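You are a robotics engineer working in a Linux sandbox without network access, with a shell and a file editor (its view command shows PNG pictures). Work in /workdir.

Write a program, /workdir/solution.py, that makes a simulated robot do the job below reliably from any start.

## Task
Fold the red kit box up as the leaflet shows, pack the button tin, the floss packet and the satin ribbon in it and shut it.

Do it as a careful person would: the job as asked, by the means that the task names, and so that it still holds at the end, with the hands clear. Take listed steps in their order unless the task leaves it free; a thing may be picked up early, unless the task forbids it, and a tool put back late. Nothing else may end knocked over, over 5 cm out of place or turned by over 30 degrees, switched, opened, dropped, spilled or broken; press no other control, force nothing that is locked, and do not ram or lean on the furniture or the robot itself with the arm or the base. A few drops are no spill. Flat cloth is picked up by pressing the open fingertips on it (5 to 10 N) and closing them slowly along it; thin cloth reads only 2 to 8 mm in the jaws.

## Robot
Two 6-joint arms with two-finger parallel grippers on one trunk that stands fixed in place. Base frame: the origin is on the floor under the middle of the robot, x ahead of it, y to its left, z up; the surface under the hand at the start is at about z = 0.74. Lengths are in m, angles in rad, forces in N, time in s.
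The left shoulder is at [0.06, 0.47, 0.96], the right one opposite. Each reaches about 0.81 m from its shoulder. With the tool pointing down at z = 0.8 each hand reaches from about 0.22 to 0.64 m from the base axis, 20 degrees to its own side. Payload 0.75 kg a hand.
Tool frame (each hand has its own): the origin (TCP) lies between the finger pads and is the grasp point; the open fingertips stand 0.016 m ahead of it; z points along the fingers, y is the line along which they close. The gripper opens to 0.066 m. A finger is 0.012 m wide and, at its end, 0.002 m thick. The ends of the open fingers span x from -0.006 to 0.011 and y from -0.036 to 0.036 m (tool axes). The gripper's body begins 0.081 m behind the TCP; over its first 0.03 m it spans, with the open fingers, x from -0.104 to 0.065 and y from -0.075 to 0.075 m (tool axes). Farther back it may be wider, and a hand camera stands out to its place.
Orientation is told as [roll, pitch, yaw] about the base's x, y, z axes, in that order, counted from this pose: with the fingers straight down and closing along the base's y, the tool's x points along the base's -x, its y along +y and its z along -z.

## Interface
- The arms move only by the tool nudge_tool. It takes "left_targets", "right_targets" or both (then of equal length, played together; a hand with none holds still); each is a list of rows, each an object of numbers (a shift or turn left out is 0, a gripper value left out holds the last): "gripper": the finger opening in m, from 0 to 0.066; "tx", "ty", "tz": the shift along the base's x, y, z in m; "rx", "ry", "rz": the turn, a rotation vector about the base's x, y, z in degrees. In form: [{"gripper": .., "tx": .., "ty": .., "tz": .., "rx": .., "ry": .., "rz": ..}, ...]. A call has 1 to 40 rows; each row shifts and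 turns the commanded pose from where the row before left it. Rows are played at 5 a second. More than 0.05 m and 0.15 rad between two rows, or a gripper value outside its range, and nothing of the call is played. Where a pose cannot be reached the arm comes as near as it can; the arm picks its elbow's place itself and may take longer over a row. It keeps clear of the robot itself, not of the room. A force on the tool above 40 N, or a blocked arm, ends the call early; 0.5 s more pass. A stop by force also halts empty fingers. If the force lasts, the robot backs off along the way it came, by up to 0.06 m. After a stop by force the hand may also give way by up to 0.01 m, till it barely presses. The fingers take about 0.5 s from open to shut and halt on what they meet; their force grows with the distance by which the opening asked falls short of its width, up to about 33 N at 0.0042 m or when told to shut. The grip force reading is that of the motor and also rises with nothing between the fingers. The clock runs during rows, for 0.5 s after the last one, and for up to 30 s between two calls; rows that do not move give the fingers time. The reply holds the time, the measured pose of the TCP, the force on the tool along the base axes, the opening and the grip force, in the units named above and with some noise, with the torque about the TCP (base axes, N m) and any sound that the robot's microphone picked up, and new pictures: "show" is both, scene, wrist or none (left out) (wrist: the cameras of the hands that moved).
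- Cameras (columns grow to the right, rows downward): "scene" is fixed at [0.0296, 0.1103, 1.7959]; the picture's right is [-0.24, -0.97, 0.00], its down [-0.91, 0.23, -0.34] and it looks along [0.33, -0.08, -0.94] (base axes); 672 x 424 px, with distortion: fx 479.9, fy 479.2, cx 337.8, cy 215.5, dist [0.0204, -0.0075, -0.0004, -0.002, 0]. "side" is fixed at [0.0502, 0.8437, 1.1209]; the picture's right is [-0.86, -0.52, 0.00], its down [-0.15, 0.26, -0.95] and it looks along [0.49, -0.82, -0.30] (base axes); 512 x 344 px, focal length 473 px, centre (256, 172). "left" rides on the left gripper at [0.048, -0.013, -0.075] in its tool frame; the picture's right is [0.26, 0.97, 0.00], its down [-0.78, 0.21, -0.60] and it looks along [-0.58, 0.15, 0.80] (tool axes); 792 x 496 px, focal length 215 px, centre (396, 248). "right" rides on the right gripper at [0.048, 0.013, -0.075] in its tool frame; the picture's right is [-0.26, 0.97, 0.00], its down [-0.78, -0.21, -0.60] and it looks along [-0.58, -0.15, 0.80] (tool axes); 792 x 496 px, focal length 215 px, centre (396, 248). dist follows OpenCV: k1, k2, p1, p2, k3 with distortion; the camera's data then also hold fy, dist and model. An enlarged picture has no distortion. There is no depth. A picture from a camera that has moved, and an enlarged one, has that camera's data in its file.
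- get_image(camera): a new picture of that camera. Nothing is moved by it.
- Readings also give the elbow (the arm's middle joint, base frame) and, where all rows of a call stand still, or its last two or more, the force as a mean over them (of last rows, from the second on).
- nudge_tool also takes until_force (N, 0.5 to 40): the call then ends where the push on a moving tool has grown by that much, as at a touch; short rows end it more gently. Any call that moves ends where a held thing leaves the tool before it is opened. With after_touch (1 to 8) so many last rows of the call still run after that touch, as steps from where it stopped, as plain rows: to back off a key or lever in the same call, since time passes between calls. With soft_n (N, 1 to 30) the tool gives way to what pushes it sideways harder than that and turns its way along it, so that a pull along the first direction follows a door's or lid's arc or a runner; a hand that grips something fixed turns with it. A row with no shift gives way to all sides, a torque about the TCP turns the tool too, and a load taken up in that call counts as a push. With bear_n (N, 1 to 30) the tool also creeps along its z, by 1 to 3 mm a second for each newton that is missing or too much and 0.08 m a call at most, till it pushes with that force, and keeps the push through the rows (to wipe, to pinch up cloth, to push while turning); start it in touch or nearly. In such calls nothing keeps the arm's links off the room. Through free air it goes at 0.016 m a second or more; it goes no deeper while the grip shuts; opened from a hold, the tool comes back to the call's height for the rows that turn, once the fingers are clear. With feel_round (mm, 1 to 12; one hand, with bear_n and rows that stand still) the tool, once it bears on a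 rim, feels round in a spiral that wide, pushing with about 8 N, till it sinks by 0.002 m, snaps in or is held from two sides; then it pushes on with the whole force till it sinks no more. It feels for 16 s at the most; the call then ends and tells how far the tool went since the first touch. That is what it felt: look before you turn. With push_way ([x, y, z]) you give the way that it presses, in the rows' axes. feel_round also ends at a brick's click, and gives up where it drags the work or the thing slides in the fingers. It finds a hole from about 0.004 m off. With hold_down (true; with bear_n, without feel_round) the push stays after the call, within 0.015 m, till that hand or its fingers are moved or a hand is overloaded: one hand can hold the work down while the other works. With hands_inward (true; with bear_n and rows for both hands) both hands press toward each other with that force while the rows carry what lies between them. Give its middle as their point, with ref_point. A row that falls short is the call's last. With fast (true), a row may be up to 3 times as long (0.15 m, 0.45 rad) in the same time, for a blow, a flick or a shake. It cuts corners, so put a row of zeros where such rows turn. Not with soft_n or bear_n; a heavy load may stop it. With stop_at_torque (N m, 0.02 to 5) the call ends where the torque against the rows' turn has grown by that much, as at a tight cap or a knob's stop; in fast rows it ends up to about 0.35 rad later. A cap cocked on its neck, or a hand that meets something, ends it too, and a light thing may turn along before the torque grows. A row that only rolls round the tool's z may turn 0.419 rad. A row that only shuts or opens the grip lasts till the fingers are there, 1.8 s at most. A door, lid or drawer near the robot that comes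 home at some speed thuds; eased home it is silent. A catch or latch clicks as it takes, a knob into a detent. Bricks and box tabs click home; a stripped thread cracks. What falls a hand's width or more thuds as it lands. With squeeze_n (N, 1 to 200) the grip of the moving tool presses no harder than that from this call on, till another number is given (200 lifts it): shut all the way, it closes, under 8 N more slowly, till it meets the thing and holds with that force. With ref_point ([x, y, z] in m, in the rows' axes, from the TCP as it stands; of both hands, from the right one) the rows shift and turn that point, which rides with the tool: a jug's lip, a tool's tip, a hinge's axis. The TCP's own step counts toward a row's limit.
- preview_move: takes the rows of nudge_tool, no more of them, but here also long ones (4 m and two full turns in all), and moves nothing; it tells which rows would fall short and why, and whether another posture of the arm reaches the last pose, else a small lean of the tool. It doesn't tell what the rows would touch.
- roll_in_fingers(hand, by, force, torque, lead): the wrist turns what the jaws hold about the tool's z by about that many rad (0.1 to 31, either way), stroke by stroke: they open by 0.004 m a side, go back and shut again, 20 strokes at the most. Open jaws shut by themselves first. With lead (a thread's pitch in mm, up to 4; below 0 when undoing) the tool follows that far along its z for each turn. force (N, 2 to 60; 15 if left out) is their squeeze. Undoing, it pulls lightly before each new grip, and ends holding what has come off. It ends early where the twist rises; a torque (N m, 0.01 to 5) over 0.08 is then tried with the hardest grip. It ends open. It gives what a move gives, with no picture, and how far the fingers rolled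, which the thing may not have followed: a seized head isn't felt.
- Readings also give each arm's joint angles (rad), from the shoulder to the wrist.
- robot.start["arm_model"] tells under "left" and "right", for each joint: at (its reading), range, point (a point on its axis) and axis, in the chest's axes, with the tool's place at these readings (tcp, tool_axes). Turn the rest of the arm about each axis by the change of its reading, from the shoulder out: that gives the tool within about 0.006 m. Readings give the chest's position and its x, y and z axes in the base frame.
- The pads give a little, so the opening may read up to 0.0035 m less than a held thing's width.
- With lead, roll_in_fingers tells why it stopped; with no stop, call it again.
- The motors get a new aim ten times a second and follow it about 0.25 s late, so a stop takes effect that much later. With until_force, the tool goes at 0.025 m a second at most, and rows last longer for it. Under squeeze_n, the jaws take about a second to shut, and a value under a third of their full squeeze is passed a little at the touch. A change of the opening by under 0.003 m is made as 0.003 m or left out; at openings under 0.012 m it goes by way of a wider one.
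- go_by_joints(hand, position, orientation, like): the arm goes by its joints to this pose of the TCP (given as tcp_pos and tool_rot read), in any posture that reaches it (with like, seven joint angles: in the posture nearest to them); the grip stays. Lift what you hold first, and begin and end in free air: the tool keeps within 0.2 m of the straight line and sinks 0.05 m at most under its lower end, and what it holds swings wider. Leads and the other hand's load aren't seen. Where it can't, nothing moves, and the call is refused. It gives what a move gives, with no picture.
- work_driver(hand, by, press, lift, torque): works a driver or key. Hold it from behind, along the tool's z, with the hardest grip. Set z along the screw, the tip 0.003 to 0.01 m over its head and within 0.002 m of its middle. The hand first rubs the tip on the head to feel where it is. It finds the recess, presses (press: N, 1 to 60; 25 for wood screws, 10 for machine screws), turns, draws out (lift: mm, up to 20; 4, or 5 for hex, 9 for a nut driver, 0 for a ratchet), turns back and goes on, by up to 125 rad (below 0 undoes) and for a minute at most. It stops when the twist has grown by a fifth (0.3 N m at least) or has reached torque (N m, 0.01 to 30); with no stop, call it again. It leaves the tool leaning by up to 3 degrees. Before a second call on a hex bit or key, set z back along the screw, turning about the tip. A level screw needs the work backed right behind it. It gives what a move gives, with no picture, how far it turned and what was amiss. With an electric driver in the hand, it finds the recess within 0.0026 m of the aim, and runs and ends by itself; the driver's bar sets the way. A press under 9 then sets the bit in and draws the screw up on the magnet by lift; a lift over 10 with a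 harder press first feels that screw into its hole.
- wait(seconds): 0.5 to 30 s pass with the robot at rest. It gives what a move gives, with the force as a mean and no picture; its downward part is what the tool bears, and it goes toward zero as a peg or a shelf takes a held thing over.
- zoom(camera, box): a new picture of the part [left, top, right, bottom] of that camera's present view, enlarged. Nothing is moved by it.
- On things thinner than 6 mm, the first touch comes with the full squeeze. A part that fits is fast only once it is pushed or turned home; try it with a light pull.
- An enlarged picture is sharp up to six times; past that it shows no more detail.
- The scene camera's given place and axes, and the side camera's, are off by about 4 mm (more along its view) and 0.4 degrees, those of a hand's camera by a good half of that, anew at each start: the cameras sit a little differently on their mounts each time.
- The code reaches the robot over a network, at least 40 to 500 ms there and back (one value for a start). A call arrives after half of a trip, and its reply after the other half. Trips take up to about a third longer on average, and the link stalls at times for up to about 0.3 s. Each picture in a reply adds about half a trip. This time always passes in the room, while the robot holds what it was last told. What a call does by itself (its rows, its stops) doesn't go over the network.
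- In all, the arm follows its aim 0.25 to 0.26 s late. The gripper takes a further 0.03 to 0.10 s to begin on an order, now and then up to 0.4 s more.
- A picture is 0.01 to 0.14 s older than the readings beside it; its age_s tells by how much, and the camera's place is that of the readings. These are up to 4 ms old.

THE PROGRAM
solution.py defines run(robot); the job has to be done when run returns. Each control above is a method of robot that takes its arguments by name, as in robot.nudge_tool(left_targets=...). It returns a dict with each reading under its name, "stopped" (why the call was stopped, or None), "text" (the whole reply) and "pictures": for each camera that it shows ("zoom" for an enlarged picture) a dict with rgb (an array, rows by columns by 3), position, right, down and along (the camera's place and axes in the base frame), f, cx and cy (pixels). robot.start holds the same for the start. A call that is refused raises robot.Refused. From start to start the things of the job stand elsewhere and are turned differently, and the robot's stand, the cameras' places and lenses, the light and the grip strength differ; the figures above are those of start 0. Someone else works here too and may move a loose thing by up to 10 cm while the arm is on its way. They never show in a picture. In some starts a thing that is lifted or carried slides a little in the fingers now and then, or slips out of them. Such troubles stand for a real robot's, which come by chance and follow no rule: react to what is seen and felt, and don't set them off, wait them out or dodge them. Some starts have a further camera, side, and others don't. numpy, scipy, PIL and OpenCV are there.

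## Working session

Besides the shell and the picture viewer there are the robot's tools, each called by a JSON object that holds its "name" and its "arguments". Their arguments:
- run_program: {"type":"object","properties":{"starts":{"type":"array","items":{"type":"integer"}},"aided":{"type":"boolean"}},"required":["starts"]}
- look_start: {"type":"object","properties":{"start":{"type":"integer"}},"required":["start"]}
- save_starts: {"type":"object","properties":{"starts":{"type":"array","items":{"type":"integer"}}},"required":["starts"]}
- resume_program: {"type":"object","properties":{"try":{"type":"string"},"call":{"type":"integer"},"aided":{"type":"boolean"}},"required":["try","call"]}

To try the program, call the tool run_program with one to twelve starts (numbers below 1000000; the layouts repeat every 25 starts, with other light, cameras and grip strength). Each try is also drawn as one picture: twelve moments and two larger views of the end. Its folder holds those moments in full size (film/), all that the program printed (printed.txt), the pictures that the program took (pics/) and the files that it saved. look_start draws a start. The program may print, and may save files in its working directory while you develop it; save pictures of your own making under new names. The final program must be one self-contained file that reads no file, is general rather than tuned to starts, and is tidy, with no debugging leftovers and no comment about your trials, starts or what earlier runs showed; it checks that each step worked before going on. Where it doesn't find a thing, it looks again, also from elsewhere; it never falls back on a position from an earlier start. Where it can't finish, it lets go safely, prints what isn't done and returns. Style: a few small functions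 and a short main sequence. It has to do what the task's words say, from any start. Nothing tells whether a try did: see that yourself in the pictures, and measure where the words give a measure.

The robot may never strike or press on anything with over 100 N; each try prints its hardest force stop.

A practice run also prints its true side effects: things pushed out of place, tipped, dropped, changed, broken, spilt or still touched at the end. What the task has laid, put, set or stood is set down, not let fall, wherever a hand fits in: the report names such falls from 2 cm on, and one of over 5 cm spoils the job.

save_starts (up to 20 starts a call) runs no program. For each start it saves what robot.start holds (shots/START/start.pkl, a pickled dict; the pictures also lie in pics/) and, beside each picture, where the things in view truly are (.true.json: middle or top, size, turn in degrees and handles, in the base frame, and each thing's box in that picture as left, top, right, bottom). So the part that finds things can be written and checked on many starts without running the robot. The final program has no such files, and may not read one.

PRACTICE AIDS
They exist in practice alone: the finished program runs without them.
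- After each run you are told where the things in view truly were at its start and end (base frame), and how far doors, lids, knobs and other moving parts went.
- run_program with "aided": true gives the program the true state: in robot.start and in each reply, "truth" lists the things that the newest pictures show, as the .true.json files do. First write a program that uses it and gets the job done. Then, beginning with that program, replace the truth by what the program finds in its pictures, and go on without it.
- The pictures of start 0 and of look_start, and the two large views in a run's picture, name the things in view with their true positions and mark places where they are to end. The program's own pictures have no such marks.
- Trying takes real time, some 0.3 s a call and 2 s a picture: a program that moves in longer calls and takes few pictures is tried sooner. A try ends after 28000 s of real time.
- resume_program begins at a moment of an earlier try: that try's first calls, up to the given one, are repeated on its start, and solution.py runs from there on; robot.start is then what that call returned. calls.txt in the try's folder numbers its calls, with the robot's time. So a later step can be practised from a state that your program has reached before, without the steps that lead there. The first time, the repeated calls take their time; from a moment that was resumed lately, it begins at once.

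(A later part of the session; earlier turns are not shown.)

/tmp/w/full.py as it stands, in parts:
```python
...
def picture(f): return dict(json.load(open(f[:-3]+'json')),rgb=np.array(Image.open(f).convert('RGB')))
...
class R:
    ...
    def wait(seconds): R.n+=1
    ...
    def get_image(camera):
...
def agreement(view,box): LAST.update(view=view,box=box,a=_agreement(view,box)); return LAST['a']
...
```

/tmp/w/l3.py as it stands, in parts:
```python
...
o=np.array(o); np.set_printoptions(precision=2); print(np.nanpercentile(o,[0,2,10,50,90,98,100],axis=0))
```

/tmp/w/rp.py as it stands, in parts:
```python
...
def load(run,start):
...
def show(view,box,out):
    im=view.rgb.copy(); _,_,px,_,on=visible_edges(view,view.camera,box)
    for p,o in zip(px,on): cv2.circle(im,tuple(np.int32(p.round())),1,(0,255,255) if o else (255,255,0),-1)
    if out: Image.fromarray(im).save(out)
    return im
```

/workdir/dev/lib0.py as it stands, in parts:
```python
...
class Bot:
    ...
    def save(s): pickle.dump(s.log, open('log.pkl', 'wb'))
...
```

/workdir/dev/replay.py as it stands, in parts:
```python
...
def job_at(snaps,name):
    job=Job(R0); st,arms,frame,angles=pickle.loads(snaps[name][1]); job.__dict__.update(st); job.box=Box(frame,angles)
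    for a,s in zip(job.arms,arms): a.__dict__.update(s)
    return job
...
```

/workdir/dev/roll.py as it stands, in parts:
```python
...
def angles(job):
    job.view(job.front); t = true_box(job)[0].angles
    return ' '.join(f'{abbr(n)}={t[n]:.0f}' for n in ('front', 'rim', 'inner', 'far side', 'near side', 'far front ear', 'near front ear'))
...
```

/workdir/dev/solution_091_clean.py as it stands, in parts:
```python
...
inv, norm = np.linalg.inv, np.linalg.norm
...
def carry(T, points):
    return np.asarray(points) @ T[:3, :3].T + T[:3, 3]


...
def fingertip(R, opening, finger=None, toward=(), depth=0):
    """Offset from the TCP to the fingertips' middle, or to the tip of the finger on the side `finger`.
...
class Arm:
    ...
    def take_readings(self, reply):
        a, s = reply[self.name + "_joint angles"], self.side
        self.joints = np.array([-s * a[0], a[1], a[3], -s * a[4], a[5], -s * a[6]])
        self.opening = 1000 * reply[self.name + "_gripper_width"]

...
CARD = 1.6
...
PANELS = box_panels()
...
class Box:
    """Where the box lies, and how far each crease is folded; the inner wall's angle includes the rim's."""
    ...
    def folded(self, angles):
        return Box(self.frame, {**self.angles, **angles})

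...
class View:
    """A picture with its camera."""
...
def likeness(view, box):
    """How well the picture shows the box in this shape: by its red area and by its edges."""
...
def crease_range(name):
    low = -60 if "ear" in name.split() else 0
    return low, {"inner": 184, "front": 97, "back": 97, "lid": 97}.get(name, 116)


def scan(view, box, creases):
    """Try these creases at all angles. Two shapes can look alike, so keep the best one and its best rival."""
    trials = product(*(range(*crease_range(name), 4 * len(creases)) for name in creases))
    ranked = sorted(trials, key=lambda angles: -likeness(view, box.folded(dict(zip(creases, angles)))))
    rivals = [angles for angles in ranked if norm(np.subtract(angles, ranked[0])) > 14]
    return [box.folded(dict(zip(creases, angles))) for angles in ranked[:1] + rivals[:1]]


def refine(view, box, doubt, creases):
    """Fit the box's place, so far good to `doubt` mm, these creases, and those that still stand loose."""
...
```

```bash
cd /workdir; grep -B3 -A4 Trouble /tmp/w/rep/204.txt | sed 's/fs=.*nfe=[0-9]* //' | cut -c1-170; cat > /tmp/w/mis.py <<'E'
exec(open('/tmp/w/rp.py').read())
def get(run,s,n):
    L=pickle.load(open(f'/tmp/w/looks_{run}_{s}.pkl','rb'))[0][n]; v=View(picture(L['file'])); v.camera=L['camera']; return v,Box(*L['before']),Box(*L['after']),L
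def merit(view,box,old,creases):
    possible = all(box.angles[name] > crease_range(name)[0] - 6 for name in creases)
    return likeness(view, box) - 0.3 * sum(abs(box.angles[name] - old.angles[name]) for name in creases) + 200 * possible
if __name__=='__main__':
  ims=[]
  for run,s,test in (('092',207,lambda L:L['after'][1]['inner']>150),('092',210,lambda L:L['creases']==('front',) and L['before'][1]['front']>30),('092',205,lambda L:L['after'][1]['inner']<-3),('092',206,lambda L:L['after'][1]['inner']>70)):
    n=next(n for n,L in pickle.load(open(f'/tmp/w/looks_{run}_{s}.pkl','rb'))[0].items() if test(L))
    v,b,a,L=get(run,s,n); c=L['creases'][0]
    print(s,n,c,'belief',b.angles[c]); print('  ',' '.join(f'{x}:{likeness(v,b.folded({c:x})):.0f}' for x in range(*crease_range(c),8)))
    for sh in scan(v,b,(c,))+[b]:
        r=refine(v,sh,3,(c,)); print('   from',round(sh.angles[c]),'->',round(r.angles[c]),r.frame[:2,3],'merit',round(merit(v,r,b,(c,))),'agree',round(agreement(v,r),2))
    ims.append(np.hstack([cv2.resize(show(v,x,None)[60:330,260:620],None,fx=2,fy=2) for x in (a,r)]))
  Image.fromarray(np.vstack(ims[:3])).save('/tmp/w/mis.png')
E
python3 /tmp/w/mis.py; TRACE="184 210" python3 /tmp/w/full.py 092 200 | grep '^    [0-9]' | cut -c1-110; sed -n '206,222p' runs/092_start200/calls.txt | tr '\n' ';'; echo;  sed -n '203,242p' runs/092_start203/calls.txt | tr '\n' ';' | sed 's/ s nudge_tool//g'
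```

```text
== find the blank
== fold the near side
100 #80 () (468,-5,3.5)  a=0.14 slide<bring
Trouble: the box isn't where it should be
110 #88 () (445,-4,2.7)  a=0.09 start_afresh
116 #93 () (409,-11,6.8)  a=1.00 start_afresh
125 #101 () (458,1,0.5)  a=1.00 slide<bring
130 #106 ('near side',) (458,1,0.5)  a=1.00 crease<fold_flap<fold_side
207 198 inner belief 76
   0:2344 8:2333 16:2344 24:2408 32:2421 40:2482 48:2561 56:2661 64:2759 72:2828 80:3010 88:2985 96:2956 104:2928 112:2887 120:2884 128:2887 136:2910 144:2915 152:2934 160:2944 168:2970 176:2990
   from 80 -> 79 [399.  -21.9] merit 3228 agree 0.66
   from 172 -> 166 [399.1 -18.3] merit 3237 agree 0.93
   from 76 -> 79 [399.  -21.9] merit 3228 agree 0.65
210 177 front belief 40
   0:4184 8:4155 16:4006 24:3861 32:3644 40:3387 48:3141 56:2918 64:2618 72:2455 80:2437 88:2442 96:2490
   from 0 -> -2 [396.2 -24.5] merit 4434 agree 0.97
   from 16 -> -1 [396.2 -24.4] merit 4431 agree 0.97
   from 40 -> 32 [396.2 -25.4] merit 3811 agree 0.53
205 198 inner belief 25
   0:3546 8:3542 16:3538 24:3549 32:3430 40:3367 48:3296 56:3205 64:3101 72:2971 80:2834 88:2780 96:2792 104:2782 112:2742 120:2740 128:2743 136:2755 144:2797 152:2788 160:2825 168:2831 176:2828
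   from 20 -> 21 [396.3  21.9] merit 3775 agree 0.99
   from 0 -> -4 [396.3  22. ] merit 3775 agree 0.98
   from 25 -> 21 [396.3  21.9] merit 3779 agree 0.99
206 205 inner belief 76
   0:2727 8:2722 16:2730 24:2732 32:2801 40:2849 48:2928 56:3021 64:3051 72:3152 80:3255 88:3049 96:2985 104:2970 112:2960 120:2926 128:2931 136:2952 144:2957 152:2986 160:3010 168:3037 176:3051
   from 80 -> 79 [396.7  22.7] merit 3478 agree 0.66
   from 172 -> 165 [396.7  22.3] merit 3199 agree 0.48
   from 76 -> 79 [396.7  22.7] merit 3478 agree 0.67
    185 518.7 nudge_tool let_up<press<hold<lock_front_wall
    186 521.6 nudge_tool fly<fly<press<hold
    187 523.6 nudge_tool press<hold<lock_front_wall
    188 527.1 nudge_tool fly<fly<stand_side<lock_front_wall
    189 530.1 nudge_tool stand_side<lock_front_wall
    190 533.7 nudge_tool fly<fly<stand_side<lock_front_wall
    191 536.7 nudge_tool stand_side<lock_front_wall
    192 542.6 nudge_tool fly<fly<raise_front_wall<roll_over
    193 545.4 nudge_tool raise_front_wall<roll_over<lock_front_wall
    194 547.5 nudge_tool roll_over<lock_front_wall
    195 554.4 nudge_tool follow<roll_over<lock_front_wall
    196 556.2 nudge_tool pinch_hem<lock_front_wall
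    197 557.1 nudge_tool pinch_hem<lock_front_wall
    198 558.5 nudge_tool let_up<seat_tabs<lock_front_wall
    199 560.7 nudge_tool seat_tabs<lock_front_wall
    200 565.8 nudge_tool fly<fly<seat_tabs<lock_front_wall
    201 566.8 nudge_tool seat_tabs<lock_front_wall
    202 568.5 nudge_tool seat_tabs<lock_front_wall
    203 574.5 nudge_tool grip<seat_tabs<lock_front_wall
    204 575.8 nudge_tool grip<seat_tabs<lock_front_wall
    205 577.1 nudge_tool seat_tabs<lock_front_wall
    206 577.2 get_image grip<seat_tabs<lock_front_wall
    207 582.0 nudge_tool grip<seat_tabs<lock_front_wall
    208 582.2 get_image seat_tabs<lock_front_wall
    209 587.2 nudge_tool grip<seat_tabs<lock_front_wall
    210 587.4 get_image grip<seat_tabs<lock_front_wall
206 577.2 s get_image;207 582.0 s nudge_tool;208 582.2 s get_image;209 587.2 s nudge_tool;210 587.4 s get_image;211 590.9 s get_image;212 595.3 s nudge_tool;213 597.4 s nudge_tool;214 600.6 s nudge_tool;215 603.7 s nudge_tool;216 606.7 s nudge_tool;217 609.8 s nudge_tool;218 615.5 s nudge_tool;219 618.4 s nudge_tool;220 620.4 s nudge_tool;221 626.5 s nudge_tool;222 628.8 s nudge_tool;
203 509.5 s get_image;204 510.0 s get_image;205 513.5;206 516.2;207 518.5;208 521.9;209 524.8;210 528.3;211 531.3;212 537.2;213 540.0;214 541.9;215 548.7;216 550.7;217 551.5;218 553.1;219 554.7;220 559.6;221 560.8;222 562.4;223 568.4;224 569.5;225 570.7;226 570.8 s get_image;227 575.5;228 575.5 s get_image;229 580.5;230 580.5 s get_image;231 584.0 s get_image;232 588.3;233 590.3;234 593.5;235 596.5;236 599.4;237 602.4;238 607.8;239 610.5;240 612.5;241 618.5;242 621.3;
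```

View /tmp/w/mis.png

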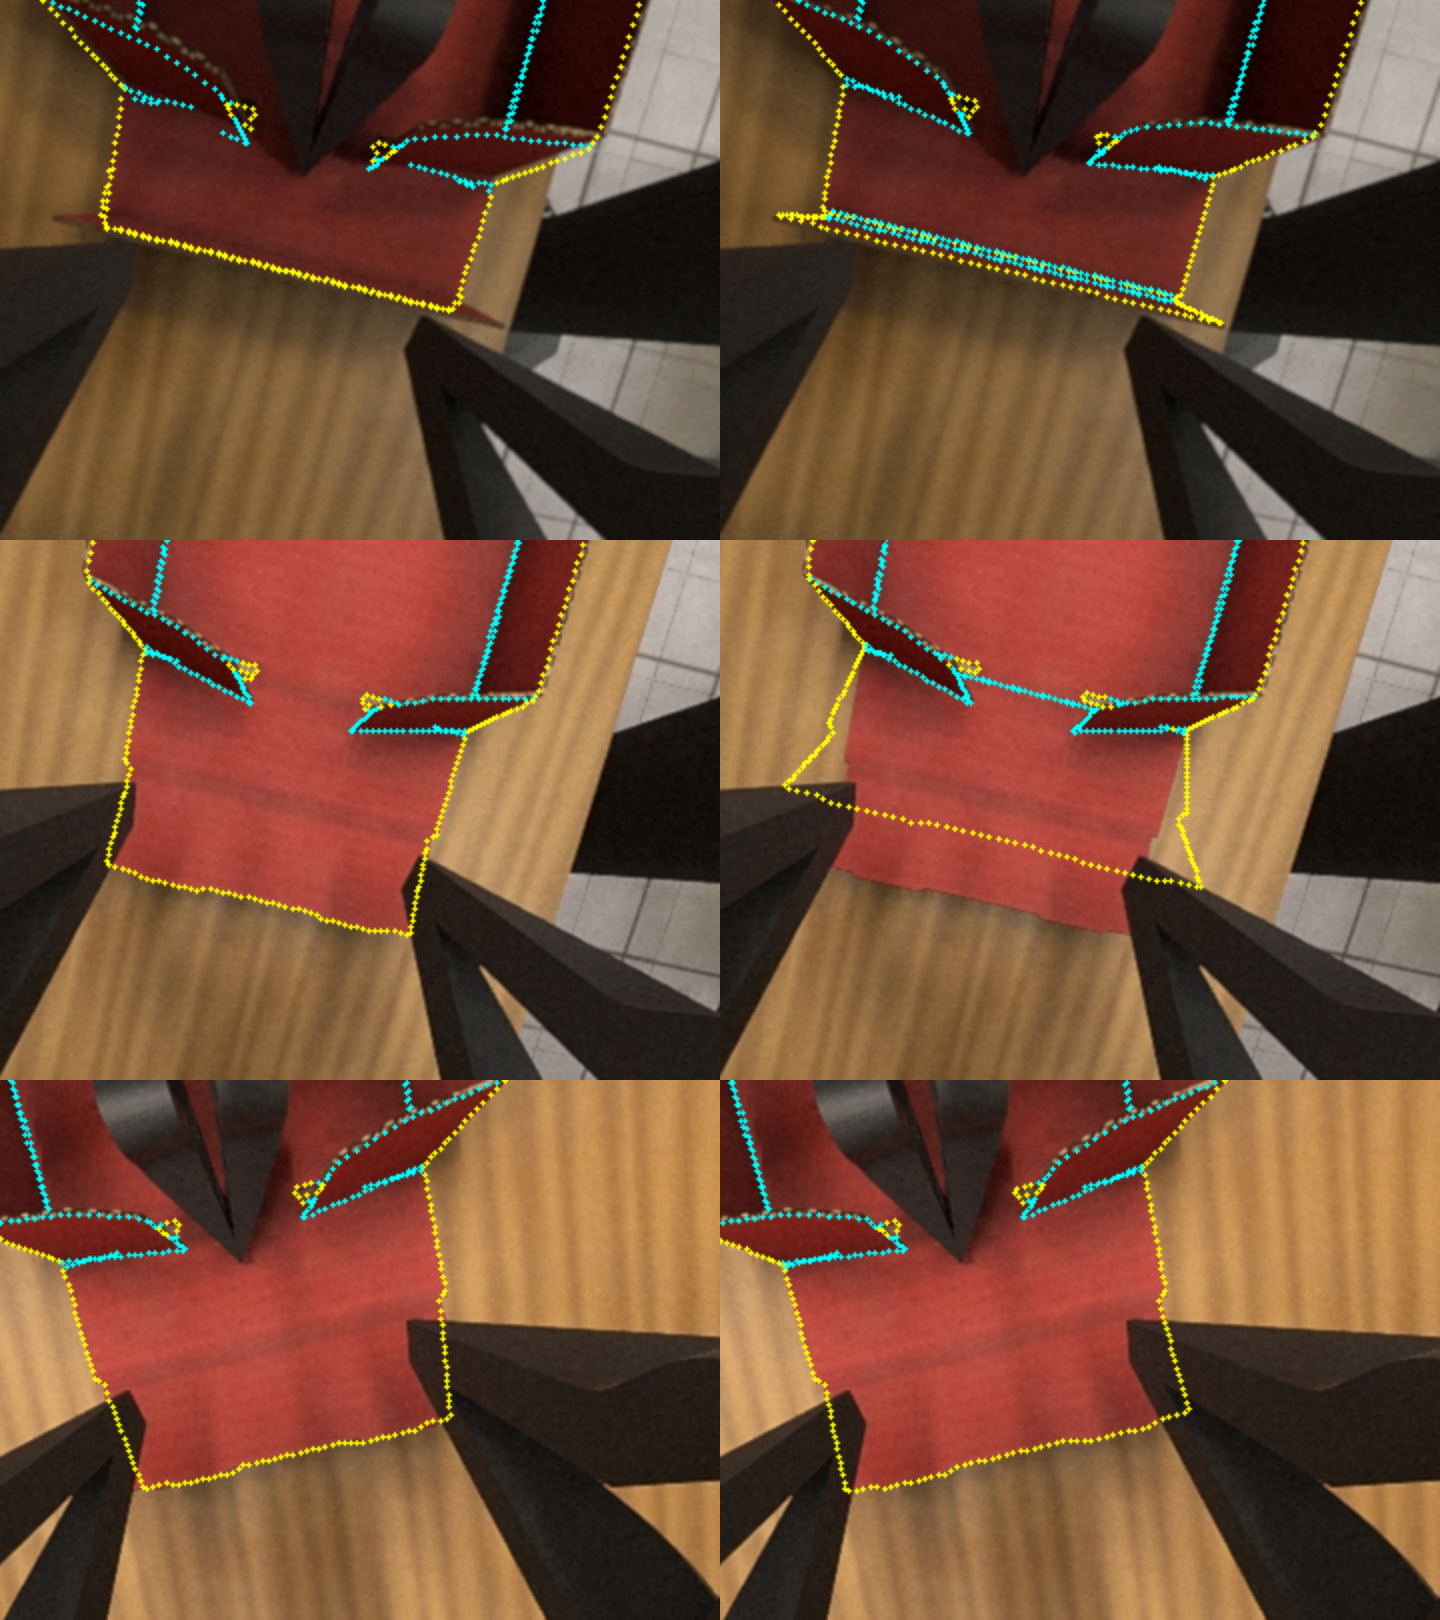

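```bash
cd /workdir; cat > /tmp/w/fi.py <<'E'
import glob,pickle,numpy as np,collections
np.set_printoptions(precision=0,suppress=True,linewidth=200)
C=collections.Counter()
for f in sorted(glob.glob('/workdir/runs/0[6-9]*/dev.pkl')):
    try: snaps,looks,calls=pickle.load(open(f,'rb'))
    except Exception as e: continue
    for L in looks:
        a=L['true'][1]
        if a['inner']>85 and not (a['front']>86 and a['inner']>174): C[(round(a['front']/5)*5,round(a['inner']/5)*5)]+=1
print(sorted(C.items()))
for f in sorted(glob.glob('/workdir/runs/08[89]*/dev.pkl')+glob.glob('/workdir/runs/090*/dev.pkl')):
    snaps,looks,calls=pickle.load(open(f,'rb'))
    if 'stand' not in snaps: continue
    n0=snaps['stand'][0]; k=next((i for i,c in enumerate(calls) if c[0]>n0 and c[2].get('squeeze_n')==15),None)
    if k is None: continue
    fr='left' if 'left_targets' in calls[k][2] else 'right'; re='right' if fr=='left' else 'left'
    print(f.split('/')[3],re[0],*(f"{np.array(c[3][re+'_wrist_force'])}{np.linalg.norm(c[3][re+'_wrist_force']):.0f}".replace('. ',' ').replace('.]',']').replace('  ',' ') for c in [calls[k-8]]+calls[k-1:k+3] if re+'_wrist_force' in c[3]),'| front',*(np.array(c[3][fr+'_wrist_force']) for c in calls[k:k+3] if re+'_wrist_force' in c[3]))
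E
python3 /tmp/w/fi.py
```

```text
[((25, 90), 7), ((30, 90), 1), ((35, 90), 1), ((50, 90), 2), ((50, 95), 2), ((50, 110), 1), ((60, 90), 1), ((60, 110), 2), ((65, 90), 1), ((65, 105), 2), ((65, 110), 2), ((90, 90), 2), ((90, 95), 1), ((90, 105), 1), ((90, 145), 3), ((105, 130), 1), ((110, 115), 1)]
090_start176 r [-1 -6 26]27 [-2 -4 26]26 [-1 -3 25]25 [-2 -4 25]26 | front [-7.  6.  1.] [-13.  16.   4.]
090_start177 r [-2 -9 31]33 [-3 -5 27]27 [-1 -6 26]27 [-2 -7 28]29 | front [-9.  9. 13.] [-2.  6. 12.]
090_start179 r [-4 -7 26]27 [-1 -5 26]27 [-3 -5 25]26 [-2 -4 26]27 | front [-11.  14.   9.] [-12.  15.   5.]
090_start181 l [-3 9 31]32 [-2 6 27]27 [-1 4 26]26 [-3 6 28]29 | front [2. 5. 4.] [-0.  1.  6.]
090_start182 r [ 3 -6 30]31 [ 1 -3 26]26 [ 2 -5 24]24 [ 1 -4 27]28 | front [-1.  1. 13.] [-5.  6.  6.]
090_start183 l [ 2 3 25]25 [ 2 2 25]25 [ 3 3 25]25 [ 1 2 27]27 | front [-11. -12.  10.] [-11. -14.   4.]
090_start184 l [-5 9 29]30 [-3 8 27]28 [-3 8 27]29 [-3 6 27]28 | front [-10. -12.   8.] [-12. -14.   6.]
090_start185 r [ 1 -5 27]28 [-3 -4 24]25 [-1 -5 25]26 [-2 -5 25]26 | front [-9. 10.  7.] [-10.  13.   5.]
```

```bash
cd /workdir; cat > /tmp/w/sl.py <<'E'
import glob,pickle,numpy as np,collections
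n=0
for f in sorted(glob.glob('/workdir/runs/0[5-9]*/dev.pkl')):
    try: snaps,looks,calls=pickle.load(open(f,'rb'))
    except Exception as e: continue
    calls=[c for c in calls if 'left_wrist_force' in c[3]]
    for i,c in enumerate(calls):
        st=c[3]['stopped']
        if st and 'left the tool' in st and i and i+1<len(calls):
            fr='left' if 'left_targets' in c[2] else 'right'; re='right' if fr=='left' else 'left'
            F=[np.linalg.norm(x[3][re+'_wrist_force']) for x in calls[i-1:i+2]]
            if F[0]>18: print(f.split('/')[3],c[0],len(c[2][fr+'_targets']),c[2].get('squeeze_n'),np.round(F),st[:42],'...',st[-32:])
E
python3 /tmp/w/sl.py | tail -n 40
```

```text
055_start4 193 30 15 [28.  4.  5.] stopped in row 30 (left hand): the held th ... ded pose is now the measured one
056_start26 234 5 200 [26.  2.  2.] stopped in row 2 (left hand): the held thi ... ded pose is now the measured one
056_start31 188 29 15 [28.  4.  4.] stopped in row 4 (right hand): the held th ... ded pose is now the measured one
057_start29 194 5 200 [28.  3.  3.] stopped in row 5 (left hand): the held thi ... ded pose is now the measured one
064_start38 188 5 200 [27.  2. 17.] stopped in row 5 (left hand): the held thi ... ded pose is now the measured one
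064_start43 238 5 200 [27.  3. 16.] stopped in row 2 (left hand): the held thi ... ded pose is now the measured one
067_start78 208 17 None [26.  6. 27.] stopped in row 12 (left hand): the held th ... ded pose is now the measured one
070_start1 183 31 15 [26.  4. 33.] stopped in row 31 (left hand): the held th ... ded pose is now the measured one
070_start7 187 5 200 [25.  2. 29.] stopped in row 5 (left hand): the held thi ... ded pose is now the measured one
087_start176 201 11 15 [28.  4.  4.] stopped in row 11 (left hand): the held th ... ded pose is now the measured one
088_start177 182 14 15 [28.  3.  2.] stopped in row 14 (left hand): the held th ... ded pose is now the measured one
089_start184 210 8 None [28.  6.  3.] stopped in row 8 (right hand): the held th ... ded pose is now the measured one
090_start181 202 17 None [29.  6. 30.] stopped in row 10 (right hand): the held t ... ded pose is now the measured one
```

```bash
cd /workdir; cat > solution.py <<'E'
def run(robot):
    s = robot.start
    print({k: v for k, v in s.items() if any(w in k for w in ("stopped", "force", "tcp", "width", "heard", "clock"))})
    r = robot.wait(seconds=1)
    print({k: v for k, v in r.items() if any(w in k for w in ("force", "tcp"))})
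    for cam in ("left", "right"):
        r = robot.get_image(camera=cam)
    print([(t["name"][12:], t["now"]) for t in r.get("truth", []) if "now" in t])
E
```

```text
(no output)
```

{"name": "resume_program", "arguments": {"try": "092_start200", "call": 196, "aided": true}}

```text
start 200: the program ran to its end; ended at 558 s after 3 calls; force stops 0; side effects: kit box is still touched; kit box front is still touched; kit box inner is still touched; picture: runs/095_start200/film.png
truly, at the start (base frame, m): red kit box middle [0.405, 0.036, 0.741], turned 175.0 degrees; button tin middle [0.358, 0.318, 0.749], turned 24.0 degrees; red kit box inside top [0.405, 0.035, 0.742], turned 175.0 degrees; floss packet middle [0.544, 0.387, 0.749], turned -134.0 degrees; satin ribbon middle [0.414, -0.467, 0.749], turned -1.0 degrees; red kit box right back ear middle [0.289, -0.064, 0.741], turned to 0.0 degrees (shut 90.0, open 0.0); red kit box back wall middle [0.396, -0.074, 0.741], turned to -0.0 degrees (shut 90.0, open 0.0); red kit box right front ear middle [0.309, 0.156, 0.741], turned to -0.0 degrees (shut 90.0, open 0.0); red kit box right lid wing middle [0.288, -0.176, 0.741], turned to 0.0 degrees (shut 90.0, open 0.0); red kit box lid middle [0.386, -0.181, 0.741], turned to 0.0 degrees (shut 90.0, open 0.0); red kit box wall top middle [0.417, 0.174, 0.741], turned to -0.0 degrees (shut 90.0, open 0.0); red kit box front wall middle [0.415, 0.146, 0.741], turned to -0.0 degrees (shut 90.0, open 0.0); red kit box inner wall middle [0.42, 0.202, 0.741], turned to -0.0 degrees (shut 90.0, open 0.0); red kit box right side middle [0.299, 0.045, 0.741], turned to -0.0 degrees (shut 90.0, open 0.0); red kit box left lid wing middle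 [0.484, -0.193, 0.741], turned to 0.0 degrees (shut 90.0, open 0.0); red kit box left back ear middle [0.502, -0.083, 0.741], turned to 0.0 degrees (shut 90.0, open 0.0)
truly, at the end (base frame, m): red kit box middle [0.396, -0.024, 0.741], turned 179.0 degrees; button tin middle [0.358, 0.318, 0.749], turned 24.0 degrees; red kit box inside top [0.396, -0.025, 0.742], turned 179.0 degrees; floss packet middle [0.544, 0.387, 0.749], turned -134.0 degrees; satin ribbon middle [0.414, -0.467, 0.749], turned -1.0 degrees; red kit box left front ear middle [0.45, 0.057, 0.767], turned to 90.0 degrees (shut 90.0, open 0.0); red kit box back wall middle [0.394, -0.134, 0.741], turned to 0.0 degrees (shut 90.0, open 0.0); red kit box inner wall middle [0.398, 0.044, 0.769], turned to 51.2 degrees (shut 90.0, open 0.0); red kit box front wall middle [0.398, 0.061, 0.767], turned to 90.5 degrees (shut 90.0, open 0.0); red kit box wall top middle [0.398, 0.058, 0.792], turned to 101.6 degrees (shut 90.0, open 0.0); red kit box left side middle [0.477, -0.025, 0.767], turned to 90.0 degrees (shut 90.0, open 0.0); red kit box left back ear middle [0.475, -0.135, 0.767], turned to -0.7 degrees (shut 90.0, open 0.0); red kit box right back ear middle [0.307, -0.131, 0.767], turned to -11.3 degrees (shut 90.0, open 0.0); red kit box right front ear middle [0.346, 0.06, 0.767], turned to 90.0 degrees (shut 90.0, open 0.0); red kit box right side middle [0.315, -0.022, 0.767], turned to 90.0 degrees (shut 90.0, open 0.0); red kit box lid middle [0.392, -0.241, 0.741], turned to -0.0 degrees (shut 90.0, open 0.0)
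truly, parts that move: red kit box right back ear turns from 90 (shut) to 0 (open) degrees: 0 at the start, -26 to 0 on the way, -11.3 at the end; red kit box back wall turns from 90 (shut) to 0 (open) degrees: -0 at the start, -0.8 to -0 on the way, 0 at the end; red kit box right front ear turns from 90 (shut) to 0 (open) degrees: -0 at the start, -26.1 to 133.1 on the way, 90 at the end; red kit box right lid wing turns from 90 (shut) to 0 (open) degrees: 0 at the start, 0 to 0.1 on the way, 0.1 at the end; red kit box lid turns from 90 (shut) to 0 (open) degrees: 0 at the start, 0 to 0.2 on the way, -0 at the end; red kit box wall top turns from 90 (shut) to 0 (open) degrees: -0 at the start, -0 to 112.9 on the way, 101.6 at the end; red kit box front wall turns from 90 (shut) to 0 (open) degrees: -0 at the start, -0 to 90.5 on the way, 90.5 at the end; red kit box inner wall turns from 90 (shut) to 0 (open) degrees: -0 at the start, -0.1 to 58.2 on the way, 51.2 at the end
{'stopped': None, 'clock': 556.2, 'left_tcp_pos': [0.4458, 0.0436, 0.7747], 'left_wrist_force': [-8.6, 12.6, 5.4], 'left_gripper_width': 0.0244, 'left_grip_force': 1.8, 'right_tcp_pos': [0.3907, -0.0958, 0.7534], 'right_wrist_force': [-2.8, -6.2, 27.6], 'right_gripper_width': 0.0, 'right_grip_force': 18.3}
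{'left_tcp_pos': [0.4458, 0.0435, 0.7745], 'left_wrist_force': [-9.7, 12.0, 4.4], 'left_mean force': [-8.56, 11.68, 4.82], 'left_grip_force': 2.0, 'right_tcp_pos': [0.3907, -0.0958, 0.7534], 'right_wrist_force': [-4.7, -7.0, 28.3], 'right_mean force': [-3.67, -6.69, 27.8], 'right_grip_force': 18.7}
[('left front ear', 90.0), ('back wall', 0.0), ('inner wall', 51.2), ('front wall', 90.5), ('wall top', 101.6), ('left side', 90.0), ('left back ear', -0.7), ('right back ear', -11.3), ('right front ear', 90.0), ('right side', 90.0), ('lid', -0.0)]
```

{"name": "resume_program", "arguments": {"try": "092_start203", "call": 216, "aided": true}}

```text
start 203: the program ran to its end; ended at 552 s after 3 calls; force stops 0; side effects: kit box is still touched; kit box front is still touched; kit box inner is still touched; picture: runs/096_start203/film.png
truly, at the start (base frame, m): red kit box middle [0.502, 0.2, 0.741], turned 161.0 degrees; button tin middle [0.6, 0.381, 0.751], turned 104.0 degrees; red kit box inside top [0.501, 0.199, 0.742], turned 161.0 degrees; floss packet middle [0.718, 0.427, 0.749], turned -29.0 degrees; satin ribbon middle [0.455, -0.302, 0.749], turned -123.0 degrees; red kit box right lid wing middle [0.337, 0.022, 0.741], turned to 0.0 degrees (shut 90.0, open 0.0); red kit box lid middle [0.431, -0.006, 0.741], turned to 0.0 degrees (shut 90.0, open 0.0); red kit box lid flap middle [0.398, -0.103, 0.741], turned to 0.0 degrees (shut 90.0, open 0.0); red kit box right back ear middle [0.365, 0.13, 0.741], turned to 0.0 degrees (shut 90.0, open 0.0); red kit box back wall middle [0.466, 0.095, 0.741], turned to -0.0 degrees (shut 90.0, open 0.0); red kit box left lid wing middle [0.523, -0.041, 0.741], turned to 0.0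 degrees (shut 90.0, open 0.0); red kit box right front ear middle [0.437, 0.34, 0.741], turned to -0.0 degrees (shut 90.0, open 0.0); red kit box left back ear middle [0.567, 0.061, 0.741], turned to 0.0 degrees (shut 90.0, open 0.0); red kit box right side middle [0.4, 0.235, 0.741], turned to -0.0 degrees (shut 90.0, open 0.0); red kit box front wall middle [0.537, 0.305, 0.741], turned to -0.0 degrees (shut 90.0, open 0.0); red kit box wall top middle [0.547, 0.332, 0.741], turned to -0.0 degrees (shut 90.0, open 0.0)
truly, at the end (base frame, m): red kit box middle [0.39, -0.019, 0.741], turned -180.0 degrees; button tin middle [0.42, 0.413, 0.749], turned 0.0 degrees; red kit box inside top [0.39, -0.02, 0.742], turned -180.0 degrees; floss packet middle [0.718, 0.427, 0.749], turned -29.0 degrees; satin ribbon middle [0.446, -0.43, 0.749], turned -124.0 degrees; red kit box left front ear middle [0.442, 0.064, 0.767], turned to 90.0 degrees (shut 90.0, open 0.0); red kit box back wall middle [0.391, -0.129, 0.741], turned to 0.0 degrees (shut 90.0, open 0.0); red kit box inner wall middle [0.39, 0.05, 0.769], turned to 51.7 degrees (shut 90.0, open 0.0); red kit box front wall middle [0.39, 0.066, 0.767], turned to 90.5 degrees (shut 90.0, open 0.0); red kit box wall top middle [0.39, 0.063, 0.792], turned to 102.3 degrees (shut 90.0, open 0.0); red kit box left side middle [0.471, -0.018, 0.767], turned to 90.5 degrees (shut 90.0, open 0.0); red kit box left back ear middle [0.472, -0.128, 0.767], turned to -0.9 degrees (shut 90.0, open 0.0); red kit box right back ear middle [0.305, -0.128, 0.767], turned to -10.7 degrees (shut 90.0, open 0.0); red kit box right front ear middle [0.339, 0.063, 0.767], turned to 90.0 degrees (shut 90.0, open 0.0); red kit box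 right side middle [0.31, -0.019, 0.767], turned to 90.5 degrees (shut 90.0, open 0.0); red kit box lid middle [0.391, -0.236, 0.741], turned to -0.0 degrees (shut 90.0, open 0.0)
truly, parts that move: red kit box right lid wing turns from 90 (shut) to 0 (open) degrees: 0 at the start, 0 to 0.1 on the way, 0.1 at the end; red kit box lid turns from 90 (shut) to 0 (open) degrees: 0 at the start, 0 to 0.2 on the way, -0 at the end; red kit box lid flap turns from 90 (shut) to 0 (open) degrees: 0 at the start, 0 to 0.1 on the way, 0 at the end; red kit box right back ear turns from 90 (shut) to 0 (open) degrees: 0 at the start, -24.9 to 0 on the way, -10.7 at the end; red kit box back wall turns from 90 (shut) to 0 (open) degrees: -0 at the start, -0.5 to -0 on the way, 0 at the end; red kit box left lid wing turns from 90 (shut) to 0 (open) degrees: 0 at the start, 0 to 0.1 on the way, 0.1 at the end; red kit box right front ear turns from 90 (shut) to 0 (open) degrees: -0 at the start, -25 to 133 on the way, 90 at the end; red kit box left back ear turns from 90 (shut) to 0 (open) degrees: 0 at the start, -7.5 to 0 on the way, -0.9 at the end
{'stopped': None, 'clock': 550.7, 'left_tcp_pos': [0.4422, 0.0613, 0.773], 'left_wrist_force': [-8.5, 10.9, 4.1], 'left_gripper_width': 0.0242, 'left_grip_force': 2.2, 'right_tcp_pos': [0.3966, -0.0932, 0.7619], 'right_wrist_force': [-4.9, -5.2, 27.6], 'right_gripper_width': 0.0, 'right_grip_force': 17.1}
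{'left_tcp_pos': [0.4422, 0.0613, 0.773], 'left_wrist_force': [-9.5, 10.9, 4.2], 'left_mean force': [-8.81, 11.61, 4.65], 'left_grip_force': 2.0, 'right_tcp_pos': [0.3966, -0.0932, 0.7619], 'right_wrist_force': [-4.2, -5.6, 26.7], 'right_mean force': [-4.14, -5.44, 26.59], 'right_grip_force': 16.6}
[('left front ear', 90.0), ('back wall', 0.0), ('inner wall', 51.7), ('front wall', 90.5), ('wall top', 102.3), ('left side', 90.5), ('left back ear', -0.9), ('right back ear', -10.7), ('right front ear', 90.0), ('right side', 90.5), ('lid', -0.0)]
```

{"name": "resume_program", "arguments": {"try": "092_start200", "call": 197, "aided": true}}

```text
start 200: the program ran to its end; ended at 559 s after 3 calls; force stops 1, the hardest at 40 N; side effects: kit box is still touched; kit box front is still touched; kit box inner is still touched; picture: runs/097_start200/film.png
truly, at the start (base frame, m): red kit box middle [0.405, 0.036, 0.741], turned 175.0 degrees; button tin middle [0.358, 0.318, 0.749], turned 24.0 degrees; red kit box inside top [0.405, 0.035, 0.742], turned 175.0 degrees; floss packet middle [0.544, 0.387, 0.749], turned -134.0 degrees; satin ribbon middle [0.414, -0.467, 0.749], turned -1.0 degrees; red kit box right back ear middle [0.289, -0.064, 0.741], turned to 0.0 degrees (shut 90.0, open 0.0); red kit box back wall middle [0.396, -0.074, 0.741], turned to -0.0 degrees (shut 90.0, open 0.0); red kit box right front ear middle [0.309, 0.156, 0.741], turned to -0.0 degrees (shut 90.0, open 0.0); red kit box right lid wing middle [0.288, -0.176, 0.741], turned to 0.0 degrees (shut 90.0, open 0.0); red kit box lid middle [0.386, -0.181, 0.741], turned to 0.0 degrees (shut 90.0, open 0.0); red kit box wall top middle [0.417, 0.174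, 0.741], turned to -0.0 degrees (shut 90.0, open 0.0); red kit box front wall middle [0.415, 0.146, 0.741], turned to -0.0 degrees (shut 90.0, open 0.0); red kit box inner wall middle [0.42, 0.202, 0.741], turned to -0.0 degrees (shut 90.0, open 0.0); red kit box right side middle [0.299, 0.045, 0.741], turned to -0.0 degrees (shut 90.0, open 0.0); red kit box left lid wing middle [0.484, -0.193, 0.741], turned to 0.0 degrees (shut 90.0, open 0.0); red kit box left back ear middle [0.502, -0.083, 0.741], turned to 0.0 degrees (shut 90.0, open 0.0)
truly, at the end (base frame, m): red kit box middle [0.398, -0.028, 0.742], turned 178.0 degrees; button tin middle [0.358, 0.318, 0.749], turned 24.0 degrees; red kit box inside top [0.398, -0.029, 0.743], turned 178.0 degrees; floss packet middle [0.544, 0.387, 0.749], turned -134.0 degrees; satin ribbon middle [0.414, -0.467, 0.749], turned -1.0 degrees; red kit box back wall middle [0.395, -0.139, 0.741], turned to 0.5 degrees (shut 90.0, open 0.0); red kit box inner wall middle [0.401, 0.052, 0.77], turned to 106.3 degrees (shut 90.0, open 0.0); red kit box front wall middle [0.401, 0.056, 0.769], turned to 90.5 degrees (shut 90.0, open 0.0); red kit box wall top middle [0.401, 0.053, 0.795], turned to 74.0 degrees (shut 90.0, open 0.0); red kit box left side middle [0.48, -0.031, 0.768], turned to 88.8 degrees (shut 90.0, open 0.0); red kit box left back ear middle [0.477, -0.141, 0.766], turned to -0.7 degrees (shut 90.0, open 0.0); red kit box right back ear middle [0.308, -0.135, 0.766], turned to -11.3 degrees (shut 90.0, open 0.0); red kit box right side middle [0.317, -0.026, 0.768], turned to 88.8 degrees (shut 90.0, open 0.0); red kit box lid middle [0.392, -0.245, 0.741], turned to -0.0 degrees (shut 90.0, open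 0.0); red kit box right lid wing middle [0.294, -0.246, 0.741], turned to 0.1 degrees (shut 90.0, open 0.0); red kit box left lid wing middle [0.49, -0.252, 0.741], turned to 0.1 degrees (shut 90.0, open 0.0)
truly, parts that move: red kit box right back ear turns from 90 (shut) to 0 (open) degrees: 0 at the start, -11.3 to 0 on the way, -11.3 at the end; red kit box back wall turns from 90 (shut) to 0 (open) degrees: -0 at the start, -0 to 0.5 on the way, 0.5 at the end; red kit box right front ear turns from 90 (shut) to 0 (open) degrees: -0 at the start, -0 to -0 on the way, -0 at the end; red kit box right lid wing turns from 90 (shut) to 0 (open) degrees: 0 at the start, 0 to 0.1 on the way, 0.1 at the end; red kit box lid turns from 90 (shut) to 0 (open) degrees: 0 at the start, 0 to 0 on the way, -0 at the end; red kit box wall top turns from 90 (shut) to 0 (open) degrees: -0 at the start, -0 to 101.6 on the way, 74 at the end; red kit box front wall turns from 90 (shut) to 0 (open) degrees: -0 at the start, -0 to 90.5 on the way, 90.5 at the end; red kit box inner wall turns from 90 (shut) to 0 (open) degrees: -0 at the start, -0 to 106.3 on the way, 106.3 at the end
{'stopped': 'stopped in row 1 (right hand): the force on the tool passed its limit at 40 N (the readings are from after the stop); the commanded pose is now the measured one', 'clock': 557.1, 'left_tcp_pos': [0.4476, 0.0458, 0.7767], 'left_wrist_force': [-5.3, 7.9, 2.6], 'left_gripper_width': 0.0143, 'left_grip_force': 24.6, 'right_tcp_pos': [0.3911, -0.0953, 0.7542], 'right_wrist_force': [2.1, 1.3, 0.8], 'right_gripper_width': 0.0003, 'right_grip_force': 0.2, 'stopped in row 1 (right hand)': 'the force on the tool passed its limit at 40 N (the readings are from after the stop); the commanded pose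 is now the measured one'}
{'left_tcp_pos': [0.4486, 0.0475, 0.7766], 'left_wrist_force': [-5.2, 7.0, 2.1], 'left_mean force': [-5.69, 7.67, 2.2], 'left_grip_force': 25.2, 'right_tcp_pos': [0.3915, -0.0954, 0.7543], 'right_wrist_force': [1.7, 0.7, -1.0], 'right_mean force': [1.35, 0.49, 0.67], 'right_grip_force': 0.1}
[('back wall', 0.5), ('inner wall', 106.3), ('front wall', 90.5), ('wall top', 74.0), ('left side', 88.8), ('left back ear', -0.7), ('right back ear', -11.3), ('right side', 88.8), ('lid', -0.0), ('right lid wing', 0.1), ('left lid wing', 0.1)]
```

```bash
cd /workdir; cp dev/solution_091_clean.py solution.py; for p in "near side" "far side" "inner" "flap" "far wing" "near wing"; do echo -n "$p: "; for s in $(seq 187 210); do echo -n "$(grep "('$p',).*set_ajar" /tmp/w/rep/$s.txt | wc -l) "; done; echo; done; cat > /tmp/w/lf.py <<'E'
exec(open('/workdir/dev/replay.py').read())
np.set_printoptions(precision=1,suppress=True,linewidth=220)
name=sys.argv[1]
for d in sorted(sum((glob.glob(f'/workdir/runs/{r}*') for r in sys.argv[2:]),[])):
    snaps,looks,calls=pickle.load(open(d+'/dev.pkl','rb')); job=job_at(snaps,'cal'); C={c[0]:c for c in calls}; print(d.split('/')[-1],job.side)
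    for L in looks:
        n=L['n']
        if L['creases']!=(name,) or C[n-2][1]!='nudge_tool' or len(C[n-2][2].get(L['arm']+'_targets',[]))!=5: continue
        a=job.arms[L['arm']=='right']; B=inv(L['true'][0]); o=[]
        for k in (n-4,n-3,n-2):
            r=C[k][3]; a.take_readings(r); T=a.tool; out=L['true'][0][:3,:3]@PANELS[name][1]
            o.append(f"{carry(B,T[:3,3]+fingertip(T[:3,:3],a.opening,out,[-Z,-out]))+[0,0,CARD/2]} F{(B[:3,:3]@r[a.name+'_wrist_force']).round().astype(int)}")
        print('  ',*o,'->',round(L['true'][1][name]))
E
python3 /tmp/w/lf.py inner 090 | sed 's/  */ /g'
```

```text
near side: 3 1 1 2 1 2 1 1 1 1 3 3 1 1 1 1 1 1 3 3 2 2 1 1 
far side: 1 1 1 1 1 1 1 1 1 1 1 1 1 1 1 1 1 1 1 1 1 1 1 1 
inner: 5 5 3 8 8 5 5 5 11 5 2 2 5 8 8 5 3 2 3 2 5 5 5 2 
flap: 2 1 2 2 1 1 2 1 1 2 2 4 2 0 1 1 0 1 0 2 0 1 1 2 
far wing: 1 1 1 1 1 1 1 1 1 1 1 1 1 0 1 1 0 1 0 1 0 1 1 1 
near wing: 2 1 2 1 1 1 1 1 1 2 1 2 1 0 1 1 0 1 0 1 0 1 1 2 
090_start176 1
 [ -1.1 213.8 10.9] F[1 0 3] [ -2.8 189.9 -1.9] F[-5 14 8] [ -2.2 189.9 -1.6] F[3 9 1] -> 0
 [ -1.8 213.6 10.6] F[-1 1 3] [ -4.5 189.8 -1.7] F[-9 21 9] [ -4.7 189.8 -1.7] F[-7 18 4] -> 0
 [ 1.1 213.8 12. ] F[1 0 3] [ -2.7 188.9 -1.6] F[-5 19 11] [ -1.7 189.4 -0.7] F[-2 15 6] -> 0
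 [ -1.4 213.4 11.2] F[ 1 -1 2] [ -5.3 190.2 -1.4] F[-6 13 8] [ -5.3 190.7 -1.6] F[-4 12 2] -> 1
 [ -1.2 216.1 11.7] F[ 2 -1 3] [ -6.5 190.1 -1.5] F[-8 19 7] [ -6.6 190.1 -1.6] F[-4 17 2] -> 23
090_start177 1
 [ -1.3 213.3 11. ] F[-1 0 3] [ -1.3 189.3 -0.7] F[-4 14 10] [ -1.3 189.4 -0.7] F[-3 12 4] -> 0
 [ -2.6 213.3 11. ] F[-1 -1 2] [ -1. 188.8 -0.2] F[-4 20 8] [ -0.8 188.8 0.3] F[ 0 15 3] -> 0
 [ -1.2 214.3 11.7] F[-2 1 4] [ -0.1 188.9 -0.8] F[-4 18 9] [ 1.2 188.8 -0.2] F[-6 18 2] -> 0
 [ -2.3 210.9 10.5] F[-1 0 3] [ -0.4 189.3 -0.6] F[-2 12 9] [ -0.4 189.2 -0.2] F[-3 12 1] -> 1
 [ -2.4 213.5 11. ] F[-3 2 3] [ -1.3 189.2 -0.1] F[-9 21 7] [ -1.4 189.2 0.4] F[-8 20 2] -> 16
090_start179 1
 [ -0.4 214. 12.7] F[ 2 -1 3] [ -0. 190.5 0. ] F[-6 15 10] [ -0. 190.5 0. ] F[-6 14 6] -> 0
 [ -1.5 215.9 9. ] F[-4 2 2] [ 1. 190.5 0.1] F[ 0 16 9] [ 0.9 190.5 0.1] F[-1 16 4] -> 0
 [ -1.9 215.4 12.5] F[-3 0 4] [ 1.6 190.6 -0.2] F[-8 20 10] [ 2.4 190.2 0.2] F[-5 19 7] -> 0
 [ 0.9 212.6 12.2] F[0 0 3] [ 2.5 190.7 -0.3] F[-5 15 11] [ 3.1 190.4 0.1] F[-9 16 3] -> 1
 [ 2.4 215. 12.7] F[-1 -1 3] [ 2. 190.7 0.5] F[-8 22 6] [ 2. 191. -0.2] F[-6 19 4] -> 23
090_start181 -1
 [ 1.2 214.5 10.6] F[-3 0 3] [ 3.3 190.9 0.2] F[-7 17 10] [ 2.6 191.3 -0.3] F[ 1 12 6] -> 0
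 [ 0.9 214.9 13.6] F[ 0 -1 2] [ 2.7 191.5 0.2] F[-5 19 8] [ 3.1 191.4 0.2] F[-4 19 3] -> 0
 [ -1.7 215. 7.7] F[-7 3 3] [ 6.1 191.1 0.2] F[-6 20 10] [ 5.9 191. -0.1] F[-1 16 6] -> 0
 [ 3.1 212. 10.9] F[-1 0 3] [ 3.2 190.8 0.3] F[ 0 13 10] [ 3.2 190.8 0.3] F[-3 13 6] -> 2
 [ 2.8 214. 11.6] F[ 1 -1 3] [ 1. 190.8 0.4] F[-4 18 6] [ 1.1 190.7 0.3] F[-1 15 3] -> 24
090_start182 1
 [ 0.2 214.2 11.4] F[ 0 -1 3] [ 0.5 190.5 -0.2] F[-6 15 10] [ 0.2 190.1 -0. ] F[-1 12 4] -> 0
 [ -0.6 214.5 12.5] F[0 0 3] [ -0.5 190.5 -0.1] F[-3 18 10] [ -0.3 190.6 0.1] F[-7 19 5] -> 0
 [ -2.7 217. 8.7] F[-6 3 4] [ 1.7 189.8 0.8] F[-3 20 11] [ 1.6 190. 0. ] F[-7 19 6] -> 0
 [ -1.8 211.1 12.6] F[0 1 2] [ -0.5 190.4 0.2] F[-5 15 12] [ -0.6 190.6 -0.3] F[-7 16 5] -> 0
 [ -0.7 214.8 10.7] F[-2 0 2] [ -0.5 190.4 0.4] F[-3 19 12] [ -1. 190.2 -0.1] F[-1 17 6] -> 13
090_start183 -1
 [ -3. 215.8 10.6] F[-3 2 3] [ -0.5 189.8 -0.5] F[-9 18 9] [ -0.8 190.2 -1.1] F[-4 14 4] -> 0
 [ 0.8 214.6 13.5] F[0 0 3] [ -1.2 190.2 -1.6] F[-1 16 7] [ -1.3 190.1 -1.1] F[ 0 16 2] -> 0
 [ -1.3 213.9 10. ] F[-2 0 2] [ 0.1 190.5 -1. ] F[-7 21 8] [ -0.2 189.8 -0.9] F[-5 18 4] -> 0
 [ -0.3 213.8 12.6] F[2 0 2] [ -2.2 190.5 -1.1] F[-8 15 7] [ -1.7 190. -0.7] F[-4 13 3] -> 0
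 [ -1.1 214.8 11.1] F[-3 1 3] [ -3.4 190. -1.3] F[-3 17 11] [ -3.7 190. -0.6] F[-9 20 3] -> 2
 [ -0.4 215.1 10.8] F[-1 -1 2] [ -1.9 187.7 -0.8] F[-7 19 9] [ -1.6 187.7 -0.4] F[-8 18 4] -> 21
 [ -1.2 213. 12. ] F[1 0 3] [-10.5 168.7 -0.8] F[-5 7 3] [-10.4 168. -0.8] F[-2 3 0] -> 22
090_start184 -1
 [ 0.8 214. 11.6] F[ 1 -1 2] [ -0.6 190.1 -0.1] F[-6 15 10] [ -0.6 190.4 0.1] F[-10 16 4] -> 0
 [ 0.8 213.2 11.8] F[1 0 3] [ -0.5 190.5 0. ] F[-1 16 9] [ -0.2 190.6 -0. ] F[-3 16 4] -> 0
 [ -3.5 216.6 9.9] F[-5 1 4] [ 1.1 190.4 0.3] F[-2 18 11] [ 1.2 190.6 0.2] F[ 2 16 4] -> 0
 [ 0.7 213.2 14.5] F[2 0 3] [ 0.4 190.7 0.1] F[-1 13 9] [ 0.8 190.3 0.1] F[ 1 11 4] -> 1
 [ -0.4 214.4 12.8] F[ 0 -2 4] [ -0. 190.8 -0.1] F[-9 20 9] [ -0.3 190.9 -0.3] F[-7 18 4] -> 24
090_start185 1
 [ -0.2 216. 11.4] F[-1 0 2] [ 2.6 191.1 -0.6] F[-2 13 9] [ 2.7 190.9 -0. ] F[-1 13 6] -> 0
 [ 2.3 215.1 11.4] F[ 0 -1 3] [ 2.8 190.5 -0.2] F[-5 18 7] [ 2.6 190.6 -0.6] F[-5 18 4] -> 0
 [ -0.1 214.8 10.3] F[-3 0 3] [ 3.8 191. -0.4] F[-2 18 10] [ 3.7 190.9 -0.1] F[-7 17 3] -> 0
 [ 1.2 215.5 11.6] F[-1 0 3] [ 2.4 190.9 -0.4] F[-4 14 9] [ 2.4 190.9 -0.4] F[-7 16 2] -> 2
 [ 2.2 213.6 12.5] F[ 1 -1 2] [ 1.8 190.8 -0.5] F[-4 19 7] [ 2. 190.7 -0.1] F[ 0 14 3] -> 23
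```

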